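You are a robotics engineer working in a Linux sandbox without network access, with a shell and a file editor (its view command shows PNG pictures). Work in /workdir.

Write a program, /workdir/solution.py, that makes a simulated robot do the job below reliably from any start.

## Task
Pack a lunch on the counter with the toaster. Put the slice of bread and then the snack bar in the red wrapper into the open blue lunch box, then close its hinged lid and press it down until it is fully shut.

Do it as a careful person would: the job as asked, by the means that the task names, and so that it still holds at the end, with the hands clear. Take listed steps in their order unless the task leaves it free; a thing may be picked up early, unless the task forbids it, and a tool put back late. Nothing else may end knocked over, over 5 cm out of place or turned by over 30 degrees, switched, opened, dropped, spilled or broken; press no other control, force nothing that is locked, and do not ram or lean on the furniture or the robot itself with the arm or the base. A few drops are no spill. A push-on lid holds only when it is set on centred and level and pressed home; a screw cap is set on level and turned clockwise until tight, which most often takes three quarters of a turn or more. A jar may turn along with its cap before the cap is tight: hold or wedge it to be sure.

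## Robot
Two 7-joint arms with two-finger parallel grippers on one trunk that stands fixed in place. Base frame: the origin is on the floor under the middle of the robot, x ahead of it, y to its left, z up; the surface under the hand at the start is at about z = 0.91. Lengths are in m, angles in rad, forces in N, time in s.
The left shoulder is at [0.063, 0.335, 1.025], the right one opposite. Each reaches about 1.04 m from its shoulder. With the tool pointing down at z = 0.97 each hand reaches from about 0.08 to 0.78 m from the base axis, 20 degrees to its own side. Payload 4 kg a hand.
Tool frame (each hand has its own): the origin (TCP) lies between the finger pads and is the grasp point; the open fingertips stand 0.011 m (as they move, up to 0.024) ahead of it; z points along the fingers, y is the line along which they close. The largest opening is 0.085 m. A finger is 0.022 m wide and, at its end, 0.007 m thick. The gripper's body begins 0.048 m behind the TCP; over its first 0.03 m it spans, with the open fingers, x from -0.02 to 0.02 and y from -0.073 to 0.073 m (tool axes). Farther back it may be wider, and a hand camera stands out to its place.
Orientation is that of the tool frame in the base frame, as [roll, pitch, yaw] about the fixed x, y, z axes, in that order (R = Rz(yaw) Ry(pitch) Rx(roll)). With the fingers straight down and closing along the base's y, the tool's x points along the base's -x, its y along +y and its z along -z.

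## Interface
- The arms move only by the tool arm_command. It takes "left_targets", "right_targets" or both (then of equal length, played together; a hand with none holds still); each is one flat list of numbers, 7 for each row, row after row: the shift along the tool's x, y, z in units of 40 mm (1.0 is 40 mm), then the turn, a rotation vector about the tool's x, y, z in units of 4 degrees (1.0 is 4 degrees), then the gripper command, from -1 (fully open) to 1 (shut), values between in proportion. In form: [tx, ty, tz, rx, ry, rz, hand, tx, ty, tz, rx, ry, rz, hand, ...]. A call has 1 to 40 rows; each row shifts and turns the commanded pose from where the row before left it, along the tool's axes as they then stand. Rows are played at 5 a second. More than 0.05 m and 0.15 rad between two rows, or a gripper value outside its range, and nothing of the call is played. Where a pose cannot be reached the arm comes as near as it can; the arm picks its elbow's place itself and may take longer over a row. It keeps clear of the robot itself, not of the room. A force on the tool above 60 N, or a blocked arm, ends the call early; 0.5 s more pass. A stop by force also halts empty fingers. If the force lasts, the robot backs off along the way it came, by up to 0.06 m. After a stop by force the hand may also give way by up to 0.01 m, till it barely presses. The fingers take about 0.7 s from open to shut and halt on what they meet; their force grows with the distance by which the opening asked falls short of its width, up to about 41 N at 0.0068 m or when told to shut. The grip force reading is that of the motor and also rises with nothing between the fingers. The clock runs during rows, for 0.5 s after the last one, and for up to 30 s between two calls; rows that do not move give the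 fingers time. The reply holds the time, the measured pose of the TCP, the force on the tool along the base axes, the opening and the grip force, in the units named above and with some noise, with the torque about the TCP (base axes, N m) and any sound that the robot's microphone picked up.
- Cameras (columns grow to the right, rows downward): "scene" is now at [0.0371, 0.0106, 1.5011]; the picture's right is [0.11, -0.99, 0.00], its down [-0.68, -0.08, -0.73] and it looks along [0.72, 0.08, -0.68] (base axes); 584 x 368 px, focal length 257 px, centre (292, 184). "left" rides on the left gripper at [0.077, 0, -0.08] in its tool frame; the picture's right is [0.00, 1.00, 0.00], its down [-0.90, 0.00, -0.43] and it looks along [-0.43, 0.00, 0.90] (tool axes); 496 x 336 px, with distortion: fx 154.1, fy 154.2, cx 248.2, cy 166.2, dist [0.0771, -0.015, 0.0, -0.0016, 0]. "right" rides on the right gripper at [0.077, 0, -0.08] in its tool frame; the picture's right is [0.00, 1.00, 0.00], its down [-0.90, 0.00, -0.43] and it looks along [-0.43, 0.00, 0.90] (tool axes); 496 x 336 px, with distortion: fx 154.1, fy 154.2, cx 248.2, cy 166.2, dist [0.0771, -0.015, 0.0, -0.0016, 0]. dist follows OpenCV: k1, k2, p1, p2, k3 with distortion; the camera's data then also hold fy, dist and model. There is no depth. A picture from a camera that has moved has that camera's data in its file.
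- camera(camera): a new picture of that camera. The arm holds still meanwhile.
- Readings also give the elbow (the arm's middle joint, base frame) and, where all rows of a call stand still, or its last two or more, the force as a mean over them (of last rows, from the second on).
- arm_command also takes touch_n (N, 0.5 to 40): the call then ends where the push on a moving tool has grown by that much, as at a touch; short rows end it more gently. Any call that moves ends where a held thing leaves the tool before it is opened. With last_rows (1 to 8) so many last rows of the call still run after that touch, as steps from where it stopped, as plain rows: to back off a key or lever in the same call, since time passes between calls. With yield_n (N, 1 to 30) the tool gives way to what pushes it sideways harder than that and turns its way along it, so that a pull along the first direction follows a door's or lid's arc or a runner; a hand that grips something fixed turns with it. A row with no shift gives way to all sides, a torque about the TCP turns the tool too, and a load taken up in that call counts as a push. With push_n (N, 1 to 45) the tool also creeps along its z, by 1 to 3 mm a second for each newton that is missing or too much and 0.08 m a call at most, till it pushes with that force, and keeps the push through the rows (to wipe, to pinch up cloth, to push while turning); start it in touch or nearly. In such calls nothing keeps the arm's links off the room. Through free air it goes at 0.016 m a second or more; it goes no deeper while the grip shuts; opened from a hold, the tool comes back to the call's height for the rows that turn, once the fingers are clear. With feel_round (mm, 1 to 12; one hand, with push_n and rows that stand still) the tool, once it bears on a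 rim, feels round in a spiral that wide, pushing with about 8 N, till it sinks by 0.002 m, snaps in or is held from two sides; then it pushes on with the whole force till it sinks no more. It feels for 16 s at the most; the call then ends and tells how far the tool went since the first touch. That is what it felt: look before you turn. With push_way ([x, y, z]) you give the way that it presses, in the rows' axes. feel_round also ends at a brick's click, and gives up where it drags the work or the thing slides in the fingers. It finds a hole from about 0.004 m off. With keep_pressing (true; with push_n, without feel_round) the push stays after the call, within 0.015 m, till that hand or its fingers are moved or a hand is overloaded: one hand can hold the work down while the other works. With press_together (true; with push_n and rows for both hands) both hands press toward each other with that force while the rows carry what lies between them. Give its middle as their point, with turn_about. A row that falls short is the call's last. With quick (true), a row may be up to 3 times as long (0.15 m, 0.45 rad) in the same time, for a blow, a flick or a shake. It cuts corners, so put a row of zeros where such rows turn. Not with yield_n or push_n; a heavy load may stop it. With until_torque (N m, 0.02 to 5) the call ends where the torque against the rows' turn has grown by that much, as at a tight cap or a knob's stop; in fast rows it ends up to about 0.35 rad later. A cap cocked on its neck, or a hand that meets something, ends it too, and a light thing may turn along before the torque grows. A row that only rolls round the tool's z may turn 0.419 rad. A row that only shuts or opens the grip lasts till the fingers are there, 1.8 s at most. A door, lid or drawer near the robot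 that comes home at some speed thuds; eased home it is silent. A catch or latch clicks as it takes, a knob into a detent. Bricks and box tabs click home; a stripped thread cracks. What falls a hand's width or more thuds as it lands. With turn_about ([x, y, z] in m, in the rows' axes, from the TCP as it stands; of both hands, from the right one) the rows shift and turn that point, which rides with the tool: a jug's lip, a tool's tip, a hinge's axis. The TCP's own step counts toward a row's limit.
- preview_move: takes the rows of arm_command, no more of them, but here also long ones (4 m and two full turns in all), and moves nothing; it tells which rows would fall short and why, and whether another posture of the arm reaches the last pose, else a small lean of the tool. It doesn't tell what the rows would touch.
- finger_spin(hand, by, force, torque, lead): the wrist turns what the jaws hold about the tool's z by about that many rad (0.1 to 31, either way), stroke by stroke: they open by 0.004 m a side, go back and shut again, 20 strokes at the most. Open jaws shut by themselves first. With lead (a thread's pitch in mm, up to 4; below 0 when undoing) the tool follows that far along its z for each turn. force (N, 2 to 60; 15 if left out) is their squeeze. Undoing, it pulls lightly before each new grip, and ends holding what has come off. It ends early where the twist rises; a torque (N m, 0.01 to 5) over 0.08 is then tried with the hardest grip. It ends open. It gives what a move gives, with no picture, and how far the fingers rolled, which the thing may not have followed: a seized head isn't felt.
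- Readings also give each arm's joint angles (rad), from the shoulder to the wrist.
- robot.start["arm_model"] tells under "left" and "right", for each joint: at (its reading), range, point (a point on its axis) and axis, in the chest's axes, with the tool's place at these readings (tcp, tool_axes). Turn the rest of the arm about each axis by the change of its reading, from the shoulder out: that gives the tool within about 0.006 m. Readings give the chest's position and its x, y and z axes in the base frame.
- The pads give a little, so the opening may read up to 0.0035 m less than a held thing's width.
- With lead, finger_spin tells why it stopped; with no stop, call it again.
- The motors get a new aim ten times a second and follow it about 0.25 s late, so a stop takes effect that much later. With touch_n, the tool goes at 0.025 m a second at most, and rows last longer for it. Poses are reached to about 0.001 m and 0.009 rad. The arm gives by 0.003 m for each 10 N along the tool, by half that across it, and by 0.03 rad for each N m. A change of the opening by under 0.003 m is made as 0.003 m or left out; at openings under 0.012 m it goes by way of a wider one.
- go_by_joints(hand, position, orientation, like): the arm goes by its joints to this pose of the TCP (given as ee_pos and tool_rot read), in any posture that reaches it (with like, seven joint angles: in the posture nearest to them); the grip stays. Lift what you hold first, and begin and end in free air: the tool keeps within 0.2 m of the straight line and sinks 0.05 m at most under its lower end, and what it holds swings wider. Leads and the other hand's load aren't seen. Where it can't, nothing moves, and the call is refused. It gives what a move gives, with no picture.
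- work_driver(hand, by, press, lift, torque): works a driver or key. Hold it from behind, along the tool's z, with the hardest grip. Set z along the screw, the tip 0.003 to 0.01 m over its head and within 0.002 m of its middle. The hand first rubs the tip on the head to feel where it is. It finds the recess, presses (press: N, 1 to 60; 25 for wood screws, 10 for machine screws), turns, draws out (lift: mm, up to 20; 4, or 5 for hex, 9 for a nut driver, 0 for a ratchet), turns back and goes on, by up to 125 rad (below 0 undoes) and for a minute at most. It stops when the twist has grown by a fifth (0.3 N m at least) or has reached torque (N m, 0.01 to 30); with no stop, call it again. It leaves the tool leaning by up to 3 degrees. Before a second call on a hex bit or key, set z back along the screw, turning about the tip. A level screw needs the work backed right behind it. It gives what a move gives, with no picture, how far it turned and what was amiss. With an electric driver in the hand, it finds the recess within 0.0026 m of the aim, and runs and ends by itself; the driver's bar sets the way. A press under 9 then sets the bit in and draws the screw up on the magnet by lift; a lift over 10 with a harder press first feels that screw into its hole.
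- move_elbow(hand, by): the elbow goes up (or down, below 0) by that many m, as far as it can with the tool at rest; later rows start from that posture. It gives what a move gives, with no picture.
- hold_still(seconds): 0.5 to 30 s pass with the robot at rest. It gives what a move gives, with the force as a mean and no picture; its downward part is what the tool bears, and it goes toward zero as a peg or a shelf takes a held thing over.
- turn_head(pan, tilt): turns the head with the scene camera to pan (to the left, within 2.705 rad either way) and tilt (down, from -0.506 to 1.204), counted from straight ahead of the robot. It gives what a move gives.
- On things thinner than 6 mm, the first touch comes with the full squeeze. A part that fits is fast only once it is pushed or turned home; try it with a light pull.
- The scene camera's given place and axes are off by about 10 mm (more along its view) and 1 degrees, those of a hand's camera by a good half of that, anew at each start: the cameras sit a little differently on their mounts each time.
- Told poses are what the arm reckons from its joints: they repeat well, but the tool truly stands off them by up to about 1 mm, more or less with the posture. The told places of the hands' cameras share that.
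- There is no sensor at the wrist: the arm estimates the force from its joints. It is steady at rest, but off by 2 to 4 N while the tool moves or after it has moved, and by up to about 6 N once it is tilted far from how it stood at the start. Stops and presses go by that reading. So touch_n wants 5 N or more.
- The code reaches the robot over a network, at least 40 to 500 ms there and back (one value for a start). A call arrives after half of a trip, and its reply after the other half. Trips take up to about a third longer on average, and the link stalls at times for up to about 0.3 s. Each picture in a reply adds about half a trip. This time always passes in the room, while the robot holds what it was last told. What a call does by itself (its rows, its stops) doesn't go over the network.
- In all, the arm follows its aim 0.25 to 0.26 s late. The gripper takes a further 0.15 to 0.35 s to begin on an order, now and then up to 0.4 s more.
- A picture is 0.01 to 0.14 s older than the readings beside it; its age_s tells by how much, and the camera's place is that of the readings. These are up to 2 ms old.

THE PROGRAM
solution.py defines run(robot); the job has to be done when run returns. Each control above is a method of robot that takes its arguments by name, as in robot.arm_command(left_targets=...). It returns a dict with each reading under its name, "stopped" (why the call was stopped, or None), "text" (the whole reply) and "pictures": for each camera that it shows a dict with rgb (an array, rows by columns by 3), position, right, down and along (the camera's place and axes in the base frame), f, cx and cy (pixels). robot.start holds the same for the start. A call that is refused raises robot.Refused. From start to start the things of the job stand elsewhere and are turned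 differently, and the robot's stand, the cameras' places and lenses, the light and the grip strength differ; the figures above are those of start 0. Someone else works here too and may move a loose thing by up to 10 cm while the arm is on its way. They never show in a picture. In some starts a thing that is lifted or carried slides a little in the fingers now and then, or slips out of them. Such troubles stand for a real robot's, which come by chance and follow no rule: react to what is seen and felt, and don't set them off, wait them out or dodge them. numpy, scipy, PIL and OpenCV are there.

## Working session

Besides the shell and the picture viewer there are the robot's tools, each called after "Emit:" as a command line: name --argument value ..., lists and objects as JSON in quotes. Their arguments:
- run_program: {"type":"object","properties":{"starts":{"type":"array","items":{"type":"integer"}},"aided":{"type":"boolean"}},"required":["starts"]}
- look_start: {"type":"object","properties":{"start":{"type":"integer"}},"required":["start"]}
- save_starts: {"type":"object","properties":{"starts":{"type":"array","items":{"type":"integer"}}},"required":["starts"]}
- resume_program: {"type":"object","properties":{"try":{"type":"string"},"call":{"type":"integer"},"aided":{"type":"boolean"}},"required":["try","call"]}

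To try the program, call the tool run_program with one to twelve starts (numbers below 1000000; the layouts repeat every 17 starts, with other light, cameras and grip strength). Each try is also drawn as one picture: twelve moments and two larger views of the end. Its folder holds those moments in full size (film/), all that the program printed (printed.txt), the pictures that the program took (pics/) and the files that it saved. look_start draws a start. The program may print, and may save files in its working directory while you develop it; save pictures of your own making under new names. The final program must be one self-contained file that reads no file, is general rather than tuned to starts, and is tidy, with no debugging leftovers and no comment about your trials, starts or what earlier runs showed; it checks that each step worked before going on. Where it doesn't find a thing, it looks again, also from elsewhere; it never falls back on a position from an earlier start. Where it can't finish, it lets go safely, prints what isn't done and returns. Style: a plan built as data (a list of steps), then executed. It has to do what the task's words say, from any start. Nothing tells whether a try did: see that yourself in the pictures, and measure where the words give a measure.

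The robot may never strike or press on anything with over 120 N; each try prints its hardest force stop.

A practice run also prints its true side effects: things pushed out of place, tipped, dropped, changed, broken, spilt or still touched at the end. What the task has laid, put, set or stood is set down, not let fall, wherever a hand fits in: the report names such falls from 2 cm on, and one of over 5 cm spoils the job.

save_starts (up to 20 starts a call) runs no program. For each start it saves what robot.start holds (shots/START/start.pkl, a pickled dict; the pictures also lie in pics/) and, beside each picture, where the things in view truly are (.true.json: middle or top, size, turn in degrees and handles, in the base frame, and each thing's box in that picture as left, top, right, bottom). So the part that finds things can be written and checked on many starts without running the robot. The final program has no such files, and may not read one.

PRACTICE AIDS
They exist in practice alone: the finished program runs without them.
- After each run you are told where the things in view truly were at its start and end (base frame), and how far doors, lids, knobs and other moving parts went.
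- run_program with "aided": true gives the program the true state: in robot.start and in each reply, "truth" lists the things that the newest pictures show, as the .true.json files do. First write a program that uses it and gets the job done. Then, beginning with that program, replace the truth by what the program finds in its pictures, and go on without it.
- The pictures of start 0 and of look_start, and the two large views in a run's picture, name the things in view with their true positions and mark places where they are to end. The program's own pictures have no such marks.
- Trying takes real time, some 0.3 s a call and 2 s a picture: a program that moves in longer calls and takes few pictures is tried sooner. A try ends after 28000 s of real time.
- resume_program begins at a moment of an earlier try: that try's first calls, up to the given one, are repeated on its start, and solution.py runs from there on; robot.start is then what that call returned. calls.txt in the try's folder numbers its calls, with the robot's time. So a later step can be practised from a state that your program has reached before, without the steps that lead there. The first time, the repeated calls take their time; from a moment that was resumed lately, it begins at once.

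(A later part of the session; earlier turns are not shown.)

```bash
cd /workdir/src; wc -l *.py; cat a_head.py b_arm.py c_motion.py
```

```text
  142 a_head.py
  113 b_arm.py
  354 c_motion.py
   85 d_room.py
   90 e_shot.py
   68 f_calib.py
  243 g_find.py
  236 h_moves.py
  136 i_eyes.py
  291 j_job.py
 1758 total
"""Pack a lunch: the bread, then the snack bar, go into the lunch box, and its lid is pressed shut.

The slice is too soft to be pinched off the counter, so it is slid a little over the counter's
front edge, taken there by its faces and laid down flat in the box. Every thing is found in the
pictures and looked at again just before it is touched. PLAN, at the end, lists the steps.
"""
import re
from collections import Counter
from contextlib import suppress
from dataclasses import dataclass, replace
from functools import lru_cache
from itertools import product
from typing import Callable, NamedTuple

import cv2
import numpy as np
from scipy.optimize import least_squares, minimize
from scipy.spatial.transform import Rotation

HANDS = ("left", "right")
UP = np.array([0.0, 0.0, 1.0])
DEG = np.pi / 180
TOP = 0.91                      # height of the counter

BREAD_SIZE = np.array([0.113, 0.106, 0.013])
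BAR_SIZE = np.array([0.125, 0.034, 0.021])
BOX_SIZE = np.array([0.210, 0.138, 0.043])
TOASTER_SIZE = np.array([0.27, 0.17, 0.19])
FLOOR = TOP + 0.003             # height of the box's floor
HINGE = np.array([0.0, 0.071, 0.044])       # from the middle of the box's foot
LID_REACH, LID_DEPTH = 0.140, 0.026

OPEN, SHUT = 0.085, 0.002       # openings of the jaws


class Setback(Exception):
    """Something did not go as meant; the step has to be looked at afresh."""


# ---------------------------------------------------------------- geometry

def unit(v):
    return v / np.linalg.norm(v, axis=-1, keepdims=True)


def wrap(angle, period=2 * np.pi):
    return (angle + period / 2) % period - period / 2


def heading(angle):
    return np.array([np.cos(angle), np.sin(angle), 0.0])


def spin(axis, angle):
    """The rotation by an angle about a unit axis."""
    x, y, z = axis
    cross = np.array([[0, -z, y], [z, 0, -x], [-y, x, 0]])
    return np.eye(3) + np.sin(angle) * cross + (1 - np.cos(angle)) * cross @ cross


def turn_between(a, b):
    """The rotation vector, in a's axes, that turns axes a into axes b."""
    return Rotation.from_matrix(a.T @ b).as_rotvec()


def pointing(azimuth, pitch, roll=0.0):
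    """Tool axes with the fingers toward an azimuth and pitched down; unrolled, the camera is on top."""
    z = heading(azimuth) * np.cos(pitch) - UP * np.sin(pitch)
    x = heading(azimuth) * np.sin(pitch) + UP * np.cos(pitch)
    return np.column_stack([x, np.cross(z, x), z]) @ spin(UP, roll)


def fingertip(width):
    """How far the fingertips stand ahead of the TCP at an opening."""
    return np.sqrt(0.0571 ** 2 - (np.asarray(width) / 2 - 0.005) ** 2) - 0.0321


class Pose(NamedTuple):
    place: np.ndarray
    axes: np.ndarray
    width: float

    def shifted(self, by):
        return self._replace(place=self.place + by)

    def backed(self, by):
        return self.shifted(-by * self.axes[:, 2])


def by_tips(point, axes, width):
    """The pose that puts the middle between the fingertips at a point."""
    return Pose(point - axes[:, 2] * fingertip(width), axes, width)


def by_lower_tip(point, axes, width):
    """The pose that puts the end of the lower pad at a point."""
    return by_tips(point + axes[:, 1] * np.sign(axes[2, 1]) * width / 2, axes, width)


def interpolate(start, goals, step):
    """Poses that lead through the goals, at most `step` m and five times as many rad apart."""
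    poses = []
    for goal in goals:
        shift, turn = goal.place - start.place, turn_between(start.axes, goal.axes)
        angle = np.linalg.norm(turn)
        count = max(1, int(np.ceil(max(np.linalg.norm(shift) / step, angle / min(5 * step, 0.14)))))
        for part in np.arange(1, count + 1) / count:
            axes = start.axes @ spin(turn / max(angle, 1e-9), angle * part)
            poses.append(Pose(start.place + shift * part, axes, goal.width))
        start = goal
    return poses


class Solid(NamedTuple):
    """A block, grown all round by a radius."""
    name: str
    middle: np.ndarray
    half: np.ndarray
    axes: np.ndarray = np.eye(3)
    radius: float = 0.0

    def distance(self, points):
        beyond = np.abs((points - self.middle) @ self.axes) - self.half
        outside = np.sqrt((np.maximum(beyond, 0) ** 2).sum(-1))
        return outside + np.minimum(beyond.max(-1), 0) - self.radius


def block(name, origin, axes, low, high, radius=0.0):
    """The solid between two corners that are given in a frame."""
    low, high = np.array(low, float), np.array(high, float)
    return Solid(name, origin + axes @ (low + high) / 2, (high - low) / 2, axes, radius)


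def rod(name, a, b, radius):
    along = b - a
    axes = pointing(np.arctan2(along[1], along[0]), -np.arcsin(unit(along)[2]))
    return Solid(name, (a + b) / 2, UP * np.linalg.norm(along) / 2, axes, radius)


def gaps(points, radii, solids):
    """The gap from each group of balls to each solid."""
    return np.stack([(solid.distance(points) - radii).min(-1) for solid in solids], -1)

# ---------------------------------------------------------------- the arms

PAD_BALLS = 16


@lru_cache
def hand_balls(width):
    """Balls (x, y, z, radius; tool axes) that cover the hand; the first PAD_BALLS are the pads."""
    face, end = width / 2, float(fingertip(width))
    swing = np.arcsin(0.0375 / 0.0571) - np.arcsin((face - 0.005) / 0.0571)
    knuckle = (0.0306 + 0.0315 * np.cos(swing), -0.084 + 0.0315 * np.sin(swing))
    pads = [(0.0075, face + 0.0035, end - 0.004, 0.004), (0.007, face + 0.004, end - 0.013, 0.005),
            (0.006, face + 0.005, end - 0.023, 0.006), (0.005, face + 0.007, end - 0.034, 0.008)]
    links = [(0.007, face + 0.014, end - 0.046, 0.012), (0.007, face + 0.022, end - 0.054, 0.011),
             (0.006, (face + 0.024 + knuckle[0]) / 2, (end - 0.054 + knuckle[1]) / 2, 0.012),
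             (0.006, *knuckle, 0.012), (0.0, 0.022, -0.07, 0.022)]
    balls = [(sx * x, sy * y, z, r) for x, y, z, r in pads + links for sx in (-1, 1) for sy in (-1, 1)]
    balls += [(0, 0, z, 0.048) for z in (-0.12, -0.16, -0.2, -0.24)]
    balls += [(0.082, y, -0.097, 0.027) for y in (-0.045, -0.015, 0.015, 0.045)]
    return np.array(balls + [(0.052, 0, -0.12, 0.028)])


class Arm:
    """Kinematics of one arm, for many postures at once."""
    LINK_RADIUS = 0.055
    PARKED = np.array([-1.25, 0.25, 0, 1.2, 0, 1.69, 1.5])      # swung out to the side

    def __init__(self, start, hand):
        model = start["arm_model"][hand]
        chest, to_base = np.array(start["chest position"]), np.array(start["chest axes"]).T
        self.first = np.array(model["at"])
        self.low, self.high = np.array(model["range"]).T
        self.points = chest + np.array(model["point"]) @ to_base.T
        self.axes = unit(np.array(model["axis"]) @ to_base.T)
        self.tcp = chest + to_base @ model["tcp"]
        self.tool = Rotation.from_matrix(to_base @ np.array(model["tool_axes"]).T).as_matrix()
        self.cross = -np.cross(self.axes[:, None], np.eye(3))
        self.shoulder = self.points[1]
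        self.wrist_back = np.linalg.norm(self.points[5] - self.tcp)

    def forward(self, q):
        """TCP, tool axes, and the points and axes of the joints."""
        angles = (q - self.first)[..., None, None]
        turns = np.eye(3) + np.sin(angles) * self.cross + (1 - np.cos(angles)) * (self.cross @ self.cross)
        frames = [turns[:, 0]]
        for i in range(1, 7):
            frames.append(frames[-1] @ turns[:, i])
        frames = np.stack(frames, 1)
        links = np.diff(np.vstack([self.points, self.tcp]), axis=0)
        ends = self.points[0] + np.cumsum(np.einsum("njab,jb->nja", frames, links), axis=1)
        points = np.concatenate([np.broadcast_to(self.points[0], (len(q), 1, 3)), ends[:, :-1]], 1)
        return ends[:, -1], frames[:, -1] @ self.tool, points, np.einsum("njab,jb->nja", frames, self.axes)

    def solve(self, q, pose, rounds):
        """Least joint changes that bring postures to a pose, and the error that was left."""
        for _ in range(rounds):
            tcp, tool, points, axes = self.forward(q)
            turn = Rotation.from_matrix(pose.axes @ tool.transpose(0, 2, 1)).as_rotvec()
            error = np.hstack([pose.place - tcp, 0.3 * turn])
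            rates = np.concatenate([np.cross(axes, tcp[:, None] - points), 0.3 * axes], 2)
            square = rates.transpose(0, 2, 1) @ rates + 1e-4 * np.eye(6)
            change = (rates @ np.linalg.solve(square, error[..., None]))[..., 0]
            q = q + change / np.maximum(1, np.abs(change).max(1, keepdims=True) / 0.5)
        return q, np.linalg.norm(error, axis=1)

    def apart(self, a, b):
        """How far the elbow or the hand of one posture is from that of another."""
        tcp, tool, points, _ = self.forward(np.array([a, b]))
        marks = np.stack([points[:, 3], points[:, 5], tcp, tcp + 0.1 * tool[..., 0]], 1)
        return np.linalg.norm(marks[0] - marks[1], axis=1).max()

    def margin(self, q):
        return np.minimum(q - self.low, self.high - q).min(-1)

    def postures(self, pose, near, rng):
        """Distinct postures that reach a pose; the one that `near` leads to comes first."""
        seeds = np.vstack([near, rng.uniform(self.low, self.high, (90, 7))])
        q, error = self.solve(seeds, pose, 25)
        q = wrap(q)
        kept = []
        for posture in q[(error < 5e-4) & (self.margin(q) > 0.1)]:
            if all(np.abs(posture - other).max() > 0.25 for other in kept):
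                kept.append(posture)
        return np.array(kept).reshape(-1, 7)

    def spare_reach(self, places, axes):
        """How far the wrist is within its reach, for each pose of the tool."""
        stretch = np.linalg.norm(places - self.wrist_back * axes[..., 2] - self.shoulder, axis=1)
        return np.minimum(stretch - 0.26, 0.728 - stretch)

    def link_gaps(self, q, solids):
        """For each posture, the gap from the arm's links to each solid."""
        points = self.forward(q)[2]
        parts = np.linspace(0.2, 1, 5)[:, None]
        balls = [points[:, None, a] * (1 - parts) + points[:, None, b] * parts for a, b in ((1, 3), (3, 5))]
        return gaps(np.concatenate(balls, 1), self.LINK_RADIUS, solids)

    def gaps(self, q, balls, solids):
        """For each posture, the gaps to each solid from the balls of the hand and from the links."""
        tcp, tool = self.forward(q)[:2]
        points = tcp[:, None] + balls[:, :3] @ tool.transpose(0, 2, 1)
        return np.hstack([gaps(points, balls[:, 3], solids + [self.foot()]), self.link_gaps(q, solids)])

    def foot(self):
        return rod("robot", self.shoulder - 0.3 * UP, self.shoulder, self.LINK_RADIUS + 0.03)

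    def solids(self, q):
        """The arm in one posture, as the other arm has to keep clear of it."""
        tcp, _, points, _ = self.forward(q[None])
        joints = [points[0, 1], points[0, 3], points[0, 5], tcp[0]]
        return [self.foot()] + [rod("robot", a, b, 0.1) for a, b in zip(joints, joints[1:])]


# ---------------------------------------------------------------- planning and playing motions

LEFT_TOOL = "left the tool"     # in the reply to a move that lost what it held


@dataclass
class Leg:
    """A stretch of the tool's way."""
    name: str
    goals: list
    step: float = 0.03          # m for each row
    touches: tuple = ()         # solids that the pads and the load may touch
    load: np.ndarray = None     # balls (x, y, z, radius; tool axes) of what is held or dragged
    solids: list = None         # in place of the room's solids, where those move along
    roams: bool = False         # any clear way to the goal will do, turning about the vertical


@dataclass
class Motion:
    """One way of doing something: a hand, its first pose, and the legs from there."""
    hand: str
    start: Pose
    legs: list
    cost: float = 0.0
    grip: tuple = None          # how the hand holds what the motion picks up
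    spare: float = 0.003        # the least gap that the hand has to keep
    posture: np.ndarray = None

    def part(self, *names):
        return [leg for leg in self.legs if leg.name in names]

    def undoing(self, *names):
        """The legs that lead back from the end of the named ones to the start."""
        legs = [replace(leg, goals=leg.goals[::-1]) for leg in self.part(*names)[::-1]]
        return legs + [replace(legs[-1], goals=[self.start])]

    def moved(self, old, new, names=None):
        """The motion with the named legs (or all) taken along from one spot to another."""
        def along(pose):
            return Pose(new.at(old.local(pose.place)), new.axes @ old.axes.T @ pose.axes, pose.width)

        return replace(self, legs=[replace(leg, goals=[along(goal) for goal in leg.goals])
                                   if names is None or leg.name in names else leg for leg in self.legs])


def shortfall(value, wanted):
    """0 at or above the wanted value, rising to 1 at zero."""
    return np.clip(1 - value / wanted, 0, None) ** 2


def find_way(start, goal, gaps_at, wanted, bounds, rng, attempts):
    """Stops that lead to the goal on straight lines along which every gap stays wide enough, or None.

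    A gap that is narrow at one of the ends only has to widen with the distance from there.
    """
    ends = np.array([start, goal])
    end_gaps = gaps_at(ends) - 0.003

    def free(a, b):
        states = np.linspace(a, b, int(np.abs(b - a).sum() / 0.05) + 2)
        from_ends = np.abs(states[:, None] - ends).max(2, keepdims=True)
        return (gaps_at(states) >= np.minimum((end_gaps + 0.05 * from_ends).min(1), wanted)).all()

    if free(start, goal):
        return [goal]
    trees = [[[start]], [[goal]]]
    for attempt in range(attempts):
        growing, other = trees[attempt % 2], trees[1 - attempt % 2]
        aim = start + (goal - start) * rng.uniform() + rng.normal(0, 0.3 + attempt / 500, len(start))
        aim = np.clip(aim, *bounds)
        branch = min(growing, key=lambda way: np.linalg.norm(way[-1] - aim))
        aim = branch[-1] + (aim - branch[-1]) / max(1, np.abs(aim - branch[-1]).max() / 0.6)
        if not free(branch[-1], aim):
            continue
        growing.append(branch + [aim])
        meeting = min(other, key=lambda way: np.linalg.norm(way[-1] - aim))
        if free(aim, meeting[-1]):
            way = (growing[-1] + meeting[::-1])[::1 if attempt % 2 == 0 else -1]
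            stops, i = [], 0
            while i < len(way) - 1:
                i = next(j for j in range(len(way) - 1, i, -1) if j == i + 1 or free(way[i], way[j]))
                stops.append(way[i])
            return stops
    return None


def tool_gaps(places, axes, hand, leg, solids):
    """For each pose of the tool, the gaps from the hand and its load to what they may not touch."""
    untouched = [solid for solid in solids if solid.name not in leg.touches]
    groups = [(hand[..., :PAD_BALLS, :], untouched), (hand[..., PAD_BALLS:, :], solids)]
    groups += [] if leg.load is None else [(leg.load, untouched)]
    found = [gaps(places[:, None] + balls[..., :3] @ axes.transpose(0, 2, 1), balls[..., 3], near)
             for balls, near in groups]
    if leg.load is not None and not leg.roams:
        found[2] += np.maximum(0, 0.006 - found[2][0])
    return np.hstack(found)


class Body:
    """The robot's two arms: picks motions that fit the room, and plays them."""

    def __init__(self, robot, room):
        self.robot, self.room = robot, room
        self.reading = robot.start
        self.arms = {hand: Arm(robot.start, hand) for hand in HANDS}
        self.width = {hand: min(robot.start[hand + "_width"], OPEN) for hand in HANDS}
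        self.carrying = None        # the motion that picked up what is held
        self.clicks = 0
        self.rng = np.random.default_rng(0)
        head = np.array(robot.start["pictures"]["scene"]["position"])
        self.trunk = [block("robot", head, np.eye(3), (-0.2, -0.07, -0.05), (0, 0.07, 0.05), 0.04),
                      rod("robot", np.array([-0.08, 0, 1.0]), np.array([-0.08, 0, head[2]]), 0.035),
                      rod("robot", np.array([-0.12, 0, 0.7]), np.array([-0.12, 0, 1.0]), 0.08),
                      block("robot", np.zeros(3), np.eye(3), (-0.4, -0.5, 0), (0.2, 0.5, 0.78)),
                      block("behind", np.zeros(3), np.eye(3), (-2, -2, 0), (-0.4, 2, 3))]

    def pose(self, hand):
        axes = Rotation.from_euler("xyz", self.reading[hand + "_tool_rot"]).as_matrix()
        return Pose(np.array(self.reading[hand + "_ee_pos"]), axes, self.width[hand])

    def posture(self, hand):
        return np.array(self.reading[hand + "_joint angles"])

    def lowest(self, hand):
        """The height of the pads' lowest corner."""
        pose = self.pose(hand)
        tips = pose.place + fingertip(pose.width) * pose.axes[:, 2]
        return tips[2] - np.abs(pose.axes[2, :2]) @ (0.011, pose.width / 2 + 0.007)

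    def is_parked(self, hand):
        return self.arms[hand].apart(self.posture(hand), Arm.PARKED) < 0.04

    def robot_solids(self, hand, other_parked=True):
        other = HANDS[1 - HANDS.index(hand)]
        arm = self.arms[other]
        return self.trunk + arm.solids(Arm.PARKED if other_parked else self.posture(other))

    # -- choosing

    def insist(self, motions, purpose, **options):
        motion = self.choose(motions, **options)
        if motion is None:
            raise Setback(f"there is no clear way to {purpose}")
        return motion

    def choose(self, motions, from_here=False, patience=8, room=None):
        """The cheapest of the motions that the arm can follow with room to spare, or None."""
        room, best, tried, fitting = (room or self.room).solids(), None, 0, []
        for motion in motions:
            keys = [motion.start] + [goal for leg in motion.legs for goal in leg.goals]
            places, axes = np.array([pose.place for pose in keys]), np.array([pose.axes for pose in keys])
            if self.arms[motion.hand].spare_reach(places, axes).min() > 0:
                fitting.append(replace(motion, cost=motion.cost + 0.3 * self.is_parked(motion.hand)))
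        fitting.sort(key=lambda motion: motion.cost)
        for motion in fitting:
            bound = best.cost if best else np.inf
            if motion.cost >= bound or best and tried >= patience:
                break
            motion = self.rate_tool(motion, room)
            if motion.cost < bound:
                motion = self.rate_arm(self.with_detours(motion, room), room, from_here)
                best, tried = motion if motion.cost < bound else best, tried + 1
        return best

    def rate_tool(self, motion, room):
        """Add the cost of the hand's and its load's nearness to things."""
        robot = self.robot_solids(motion.hand) + [self.arms[motion.hand].foot()]
        pose, cost = motion.start, motion.cost
        for leg in motion.legs or [Leg("stay", [motion.start])]:
            way = [pose] + (leg.goals if leg.roams else interpolate(pose, leg.goals, 0.02))
            gap = tool_gaps(np.array([p.place for p in way]), np.array([p.axes for p in way]),
                            np.array([hand_balls(p.width) for p in way]), leg, (leg.solids or room) + robot)[1:].min()
            if gap < motion.spare:
                return replace(motion, cost=np.inf)
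            pose, cost = way[-1], cost + shortfall(gap, motion.spare + 0.017)
        return replace(motion, cost=cost)

    def with_detours(self, motion, room):
        """Give each roaming leg a clear way; places count in units of 0.25 m, beside the turn in rad."""
        arm, start, legs, cost = self.arms[motion.hand], motion.start, [], motion.cost
        solids = room + self.robot_solids(motion.hand) + [arm.foot()]
        for leg in motion.legs:
            goal = leg.goals[-1]
            if leg.roams:
                def turned(states):
                    return states[:, :3] / 4, Rotation.from_rotvec(states[:, 3:] * UP).as_matrix() @ start.axes

                def gaps_at(states):
                    places, axes = turned(states)
                    wrists = (places - arm.wrist_back * axes[..., 2])[:, None]
                    return np.column_stack([tool_gaps(places, axes, hand_balls(goal.width), leg, solids),
                                            gaps(wrists, arm.LINK_RADIUS, solids),
                                            arm.spare_reach(places, axes) + 0.02])

                first = np.append(4 * start.place, 0)
                last = np.append(4 * goal.place, Rotation.from_matrix(goal.axes @ start.axes.T).as_rotvec()[2])
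                bounds = np.minimum(first, last) - (1, 1, 0, 0.5), np.maximum(first, last) + (0.5, 1.2, 0.7, 0.5)
                stops = find_way(first, last, gaps_at, 0.022, bounds, self.rng, 160)
                if stops is None:
                    return replace(motion, cost=np.inf)
                vias = [Pose(place, axes, goal.width) for place, axes in zip(*turned(np.array(stops)))]
                leg = replace(leg, goals=vias[:-1] + [goal])
                cost += 0.2 * np.linalg.norm(np.diff([first, *stops], axis=0), axis=1).sum()
            start = goal
            legs.append(leg)
        return replace(motion, legs=legs, cost=cost)

    def rate_arm(self, motion, room, from_here):
        """Find the posture from which the arm follows the motion most easily, and add its cost."""
        if not np.isfinite(motion.cost):
            return motion
        arm, now = self.arms[motion.hand], self.posture(motion.hand)
        poses = [motion.start] + interpolate(motion.start, [goal for leg in motion.legs for goal in leg.goals], 0.02)
        firsts = now[None] if from_here else arm.postures(motion.start, now, self.rng)
        track, alive = [firsts], np.arange(len(firsts))
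        for pose in poses:
            if not len(alive):
                return replace(motion, cost=np.inf)
            before = track[-1][alive]
            q, error = arm.solve(before, pose, 3)
            track.append(track[-1].copy())
            track[-1][alive] = q
            alive = alive[(error < 0.002) & (arm.margin(q) > 0.1) & (np.abs(q - before).max(1) < 0.4)]
        if not len(alive):
            return replace(motion, cost=np.inf)
        track = np.array(track)[:, alive]
        solids = room + self.robot_solids(motion.hand)
        gap = arm.link_gaps(track[::2].reshape(-1, 7), solids).min(1).reshape(-1, len(alive)).min(0)
        costs = (2 * shortfall(arm.margin(track).min(0), 0.45) + 2 * shortfall(gap, 0.06)
                 + 0.15 * np.abs(track[0] - now).max(1) + 0.03 * np.abs(track[0] - now).sum(1)
                 + 0.02 * np.abs(np.diff(track, axis=0)).sum((0, 2)))
        costs[gap < motion.spare + 0.007] = np.inf
        return replace(motion, cost=motion.cost + costs.min(), posture=track[0, costs.argmin()])

    # -- moving

    def travel(self, hand, goal):
        """Go through free air to a posture, planning afresh wherever the arm does not take the planned way."""
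        arm, solids = self.arms[hand], self.room.solids() + self.robot_solids(hand, other_parked=False)
        balls = hand_balls(self.width[hand])
        for stride in (0.7, 0.4, 0.25):
            stops = find_way(self.posture(hand), goal, lambda q: arm.gaps(q, balls, solids), 0.035,
                             (arm.low + 0.15, arm.high - 0.15), self.rng, 1200)
            if stops is None:
                self.back_off(hand)
            elif all(self.swing(hand, stop, stride) for stop in stops):
                return
        raise Setback("the arm found no free way")

    def swing(self, hand, goal, stride):
        """Turn the joints evenly to a posture, in strides; tell whether the arm came there."""
        arm, now = self.arms[hand], self.posture(hand)
        for q in np.linspace(now, goal, int(np.ceil(np.abs(goal - now).max() / stride)) + 1)[1:]:
            tcp, tool = arm.forward(q[None])[:2]
            try:
                self.reading = self.robot.go_by_joints(
                    hand=hand, position=tcp[0].tolist(), like=q.tolist(),
                    orientation=Rotation.from_matrix(tool[0]).as_euler("xyz").tolist())
            except self.robot.Refused:
                return False
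            if self.reading["stopped"]:
                raise Setback(f"the arm did not arrive: {self.reading['stopped']}")
            if arm.apart(self.posture(hand), q) > 0.04:
                return False
        return True

    def park(self, hand):
        if not self.is_parked(hand):
            self.travel(hand, Arm.PARKED)

    def reach(self, motion):
        """Bring the hand to the first pose of a motion, with the other arm out of the way."""
        hand = motion.hand
        self.park(HANDS[1 - HANDS.index(hand)])
        if np.abs(motion.posture - self.posture(hand)).max() > 0.12:
            self.travel(hand, motion.posture)
        now = self.pose(hand)
        if (now.width != motion.start.width or np.linalg.norm(now.place - motion.start.place) > 0.001
                or np.linalg.norm(turn_between(now.axes, motion.start.axes)) > 0.01):
            self.follow(hand, Leg("start", [motion.start] * 2))

    def send(self, hand, poses, **options):
        """Play up to 40 poses as rows and return the reply."""
        rows, before = [], self.pose(hand)
        for pose in poses:
            rows += [*(before.axes.T @ (pose.place - before.place) / 0.04),
                     *(turn_between(before.axes, pose.axes) / (4 * DEG)),
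                     np.clip(1 - 2 * pose.width / OPEN, -1, 1)]
            before = pose
        try:
            self.reading = self.robot.arm_command(**{hand + "_targets": [float(x) for x in rows]}, **options)
        except self.robot.Refused as refusal:
            raise Setback(f"a move was refused: {refusal}")
        self.width[hand] = poses[-1].width
        self.clicks += "heard: click" in self.reading["text"]
        if self.room.held and hand == self.carrying.hand and LEFT_TOOL in (self.reading["stopped"] or ""):
            self.check_hold()
        return self.reading

    def check_hold(self):
        """Raise a Setback, with the jaws open, if what was held is felt no more."""
        hand = self.carrying.hand
        self.reading = self.robot.hold_still(seconds=0.5)
        if not self.carrying.grip.is_felt(self.reading[hand + "_width"]):
            name, self.room.held = self.room.held, None
            setattr(self.room, name, None)
            self.jaws(hand, 0.05)
            raise Setback(f"the {name} slipped out of the fingers")

    def follow(self, hand, *legs, **options):
        """Play legs to their end, or raise a Setback; a stop for a thing that was not really lost is passed over."""
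        poses = [self.pose(hand)]
        for leg in legs:
            poses += interpolate(poses[-1], leg.goals, leg.step)
        poses, false_alarms = poses[1:], 0
        while poses:
            part = poses[:40]
            stopped, now = self.send(hand, part, **options)["stopped"], self.pose(hand)
            if stopped and LEFT_TOOL in stopped and false_alarms < 4:
                row = min(map(int, re.findall(r"row (\d+)", stopped)), default=len(part))
                poses, false_alarms = interpolate(now, [poses[row - 1]], legs[-1].step) + poses[row:], false_alarms + 1
            elif (stopped or np.linalg.norm(now.place - part[-1].place) > 0.005
                  or np.linalg.norm(turn_between(now.axes, part[-1].axes)) > 0.05):
                raise Setback(f"the move '{legs[-1].name}' ended early: {stopped}")
            else:
                poses = poses[40:]

    def back_off(self, hand):
        """Move a hand that stands close to things out into free air, the way that gains most room."""
        pose, arm, solids = self.pose(hand), self.arms[hand], self.room.solids()
        balls = hand_balls(pose.width)
        if self.room.held and hand == self.carrying.hand:
            balls = np.vstack([balls, self.carrying.grip.load()])

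        def crowding(shift):
            track = [self.posture(hand)[None]]
            for part in np.linspace(0, 1, 8)[1:]:
                track.append(arm.solve(track[-1], pose.shifted(part * shift), 3)[0])
            beyond = arm.spare_reach((pose.place + shift)[None], pose.axes[None])[0] < 0
            return shortfall(arm.gaps(np.vstack(track), balls, solids), 0.03).sum() + 10 * beyond

        if crowding(np.zeros(3)) > 0:
            ways = [0.07 * unit(up * UP - back * pose.axes[:, 2] - toward * unit(pose.place * (1, 1, 0)))
                    for up, back, toward in product((0, 1, 2), (0, 1), (0, 1)) if up or back or toward]
            goal = pose.shifted(min(ways, key=crowding))
            for _ in range(3):
                if not self.send(hand, interpolate(self.pose(hand), [goal], 0.01))["stopped"]:
                    break

    def jaws(self, hand, width):
        """Set the opening and return what it then reads."""
        return self.send(hand, [self.pose(hand)._replace(width=width)] * 4)[hand + "_width"]
```

```bash
cd /workdir/src; cat d_room.py e_shot.py f_calib.py
```

```text
# ---------------------------------------------------------------- what is known of the room

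class Spot(NamedTuple):
    """Where a thing stands: the middle of its foot, and its turn about the vertical."""
    place: np.ndarray
    yaw: float

    @property
    def axes(self):
        return spin(UP, self.yaw)

    def at(self, local):
        return self.place + np.asarray(local) @ self.axes.T

    def local(self, points):
        return (points - self.place) @ self.axes

    def differs(self, other, shift, turn, period=2 * np.pi):
        return np.linalg.norm((self.place - other.place)[:2]) > shift or abs(wrap(self.yaw - other.yaw, period)) > turn

    def solid(self, name, size, radius=0.0):
        return block(name, self.place, self.axes, size * (-0.5, -0.5, 0), size * (0.5, 0.5, 1), radius)


def lid_frame(box, angle):
    """The hinge's middle and the lid's axes; the lid lies along their -y, its back is toward z."""
    return box.at(HINGE), box.axes @ spin((1, 0, 0), -angle)


@dataclass
class Room:
    corner: Spot = None         # the counter's front left corner, x leading in from its front edge
    toaster: Spot = None
    fruit: Spot = None
    bread: Spot = None
    bar: Spot = None
    box: Spot = None
    lid: float = 105 * DEG
    held: str = None            # the name of what a hand holds

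    def in_box(self, name):
        spot = getattr(self, name)
        return (spot is not None and self.box is not None and name != self.held
                and (np.abs(self.box.local(spot.place)[:2]) < BOX_SIZE[:2] / 2).all())

    def changed_since(self, earlier):
        """Whether a loose thing is further from its earlier spot than a motion can simply follow."""
        pairs = [(getattr(self, name), getattr(earlier, name)) for name in ("box", "bread", "bar", "fruit")]
        return any(now and (then is None or now.differs(then, 0.007, 6 * DEG, np.pi)) for now, then in pairs)

    def put(self, name, spot):
        """Note where a thing is; what lies in the box goes along with it."""
        for content in [thing for thing in ("bread", "bar") if name == "box" and self.in_box(thing)]:
            old = getattr(self, content)
            setattr(self, content, Spot(spot.at(self.box.local(old.place)), old.yaw + spot.yaw - self.box.yaw))
        setattr(self, name, spot)

    def solids(self):
        if self.corner is None:
            return [block("counter", np.zeros(3), np.eye(3), (0.22, -2, 0), (2, 2, TOP + 0.19)),
                    block("cabinet", np.zeros(3), np.eye(3), (0.47, -2, TOP + 0.49), (2, 2, 3))]
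        fixed = (("counter", (0, -0.65, -1), (1, 0, 0)),
                 ("hob", (0, 0, -1), (1, 2, 0.003)),
                 ("hob", (-0.07, 0, -1), (0, 2, -0.03)),
                 ("pans", (0.03, 0.22, 0), (1, 2, 0.15)),
                 ("wall", (0.59, -1, -1), (1, 2, 2)),
                 ("cabinet", (0.195, -1, 0.498), (1, -0.065, 2)),
                 ("hood", (0.05, -1, 0.72), (1, 2, 2)))
        solids = [block(name, self.corner.place, self.corner.axes, low, high) for name, low, high in fixed]
        for name, size, spare in (("toaster", TOASTER_SIZE, 0.005), ("bread", BREAD_SIZE, 0),
                                  ("fruit", np.array([0.03, 0.03, 0.033]), 0.017), ("bar", BAR_SIZE, 0)):
            if getattr(self, name) is not None and name != self.held:
                solids.append(getattr(self, name).solid(name, size, spare))
        if self.toaster is not None:
            solids.append(self.toaster.solid("toaster", TOASTER_SIZE * (1.2, 0.4, 0.9), 0.01))
        if self.box is not None:
            for side in (-1, 1):
                for middle, size in (((side * 0.101, 0, 0), (0.008, 0.138, 0.043)),
                                     ((0, side * 0.066, 0), (0.21, 0.008, 0.043))):
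                    solids.append(Spot(self.box.at(middle), self.box.yaw).solid("box", np.array(size)))
            solids.append(block("lid", *lid_frame(self.box, self.lid),
                                (-0.106, -LID_REACH - 0.003, 0), (0.106, 0, LID_DEPTH)))
        return solids


# ---------------------------------------------------------------- pictures

class Shot:
    """A picture, the camera that took it, and the convex bodies (screens) that may have hidden things."""

    def __init__(self, camera, picture, screens):
        self.camera, self.rgb, self.screens = camera, np.ascontiguousarray(picture["rgb"]), screens
        self.focal = np.array([picture["f"], picture.get("fy", picture["f"])])
        self.centre = np.array([picture["cx"], picture["cy"]]) - 0.5
        self.bend = np.array(picture.get("dist", np.zeros(5)), float)
        self.told_place = np.array(picture["position"], float)
        told = np.column_stack([picture["right"], picture["down"], picture["along"]])
        self.told_axes = Rotation.from_matrix(told).as_matrix()
        self.correct(np.zeros(6))

    def settle(self, mount):
        """Take the final mounting error, and mark the pixels that are clear of the screens."""
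        self.correct(mount)
        ahead = [screen for screen in self.screens if ((screen - self.place) @ self.axes[:, 2]).max() > 0.03]
        self.clear = 1 - self.silhouette(ahead)
        return self

    def correct(self, mount):
        """Apply the camera's mounting error: a shift and a turn, both in its own axes."""
        self.place = self.told_place + self.told_axes @ mount[:3]
        self.axes = self.told_axes @ Rotation.from_rotvec(mount[3:]).as_matrix()

    def pixels(self, points):
        seen = (points - self.place) @ self.axes
        flat = seen[..., :2] / np.maximum(seen[..., 2:], 0.005)
        x, y = flat[..., 0], flat[..., 1]
        k1, k2, p1, p2, k3 = self.bend
        r2 = np.minimum(x * x + y * y, 4)
        bent = flat * (1 + r2 * (k1 + r2 * (k2 + r2 * k3)))[..., None]
        x, y = np.clip(x, -2, 2), np.clip(y, -2, 2)
        bent += np.stack([2 * p1 * x * y + p2 * (r2 + 2 * x * x), p1 * (r2 + 2 * y * y) + 2 * p2 * x * y], -1)
        return np.clip(self.centre + self.focal * bent, -5000, 5000)

    def rays(self, pixels):
        flat = cv2.undistortPoints(((pixels - self.centre) / self.focal).reshape(-1, 1, 2), np.eye(3), self.bend)
        return np.column_stack([flat[:, 0], np.ones(len(flat))]) @ self.axes.T

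    def on_level(self, pixels, height):
        """The points at a height that pixels show."""
        rays = self.rays(pixels)
        return self.place + rays * (height - self.place[2]) / np.minimum(rays[:, 2:], -1e-3)

    def sample(self, image, points):
        """An image of this shot, read where the points (rows by columns by 3) fall; 0 outside it."""
        return cv2.remap(image, self.pixels(points).astype(np.float32), None, cv2.INTER_LINEAR)

    def silhouette(self, parts):
        """The pixels that convex parts, each given by its corners, cover."""
        canvas = np.zeros(self.rgb.shape[:2], np.uint8)
        for part in parts:
            cv2.fillConvexPoly(canvas, cv2.convexHull(np.int32(np.round(self.pixels(part) * 16))), 1, cv2.LINE_8, 4)
        return canvas

    def share_in_view(self, points):
        return float(self.sample(self.clear * 255, points[None]).mean() / 255)


def cubes(middles, halves):
    return middles[:, None] + np.array(list(product((-1, 1), repeat=3))) * np.reshape(halves, (-1, 1, 3))


def hand_screens(pose, whole):
    """Convex bodies along the fingers and round the palm, and for the whole hand its body and camera."""
    balls = hand_balls(pose.width)
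    corners = cubes(balls[:, :3], (balls[:, 3:] * 0.8 + 0.002).repeat(3, 1))
    screens = [corners[i + side:i + 8:2] for i, side in product(range(0, PAD_BALLS + 12, 4), (0, 1))]
    screens.append(cubes(np.array([[0, 0, -0.058]]), (0.022, 0.06, 0.015)))
    if whole:
        screens += [corners[-13:-5], corners[-5:]]
    return [pose.place + screen.reshape(-1, 3) @ pose.axes.T for screen in screens]


def link_screens(joints):
    places = np.vstack([np.linspace(joints[a], joints[b], 8) for a, b in ((1, 3), (3, 5))])
    corners = cubes(places, [0.055] * 3)
    return [corners[i:i + 2].reshape(-1, 3) for i in range(len(corners) - 1)]


def level_grid(middle, half, cell, height):
    """A square grid of points on a level; rows run along x, columns along y."""
    steps = np.arange(-half, half + cell / 2, cell)
    x, y = np.meshgrid(middle[0] + steps, middle[1] + steps, indexing="ij")
    return np.stack([x, y, np.full_like(x, height)], -1)


# ---------------------------------------------------------------- calibration on the wood grain

def bare_wood(shot):
    """Where a shot shows bare wood."""
    hue, saturation, value = cv2.split(cv2.cvtColor(cv2.blur(shot.rgb, (3, 3)), cv2.COLOR_RGB2HSV))
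    warm = (hue > 4) & (hue < 29) & (saturation > 50) & (value > 50)
    return np.uint8(warm)


def grain_matches(shots, middle, reach):
    """Pairs of pixels in two shots that show the same patch of grain, with how sharply they match."""
    cell, half = 0.002, 14
    grid = level_grid(middle, 0.36, cell, TOP)
    grains, usable = [], []
    for shot in shots:
        wood = shot.sample(bare_wood(shot) * 255, grid) > 250
        grey = np.log(shot.sample(shot.rgb[..., 1].astype(np.float32), grid) + 10) * wood
        local = cv2.GaussianBlur(grey, (0, 0), 5) / (cv2.GaussianBlur(np.float32(wood), (0, 0), 5) + 1e-3)
        grains.append(cv2.GaussianBlur(np.clip(grey - local, -0.15, 0.15) * wood, (0, 0), 1.2))
        usable.append(cv2.blur(np.float32(wood), (2 * half + 5,) * 2) > 0.98)
    matches, wide = [], half + reach
    lattice = range(wide, len(grid) - wide, 16)
    for a, b in product(range(len(shots)), repeat=2):
        found = []
        for row, col in product(lattice, lattice) if a < b else ():
            if not (usable[a][row, col] and usable[b][row, col]):
                continue
            score = cv2.matchTemplate(grains[b][row - wide:row + wide + 1, col - wide:col + wide + 1],
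                                      grains[a][row - half:row + half + 1, col - half:col + half + 1],
                                      cv2.TM_CCOEFF_NORMED)
            i, j = np.unravel_index(score.argmax(), score.shape)
            if score[i, j] < 0.7 or not (0 < i < 2 * reach and 0 < j < 2 * reach):
                continue
            s = score[i - 1:i + 2, j - 1:j + 2].astype(float)
            twist = (s[0, 2] + s[2, 0] - s[0, 0] - s[2, 2]) / 4
            bend = np.array([[2 * s[1, 1] - s[0, 1] - s[2, 1], twist], [twist, 2 * s[1, 1] - s[1, 0] - s[1, 2]]])
            if np.linalg.eigvalsh(bend)[0] > 0.004:
                offset = (i - reach, j - reach) + np.linalg.solve(bend, [s[2, 1] - s[0, 1], s[1, 2] - s[1, 0]]) / 2
                found.append((grid[row, col], grid[row, col] + np.append(offset * cell, 0),
                              np.linalg.cholesky(bend / np.trace(bend))))
        if found:
            here, there, sharpness = map(np.array, zip(*found))
            matches.append((shots[a], shots[a].pixels(here), shots[b], shots[b].pixels(there), sharpness))
    return matches


def calibrate(shots, middle):
    """Each camera's mounting error, such that all shots agree on where the counter's grain lies."""
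    cameras = HANDS + ("scene",)
    spread = np.concatenate([np.repeat([0.006, 0.6 * DEG], 3) * (2 if c == "scene" else 1) for c in cameras])

    def misfit(errors):
        mounts = dict(zip(cameras, (errors * spread).reshape(-1, 6)))
        for shot in shots:
            shot.correct(mounts[shot.camera])
        apart = [np.einsum("ni,nij->nj", (a.on_level(in_a, TOP) - b.on_level(in_b, TOP))[:, :2], sharpness).ravel()
                 for a, in_a, b, in_b, sharpness in matches]
        return np.concatenate([*apart, errors * 0.0006])

    errors = np.zeros(len(spread))
    for reach, slack in ((20, 0.004), (8, 0.0015), (4, 0.0007)):
        matches = grain_matches(shots, middle, reach)
        errors = least_squares(misfit, errors, loss="cauchy", f_scale=slack, max_nfev=25).x
        left_over = misfit(errors)
    agreeing = (np.abs(left_over) < 0.001).sum() // 2
    return dict(zip(cameras, (errors * spread).reshape(-1, 6))), agreeing, len(left_over) // 2
```

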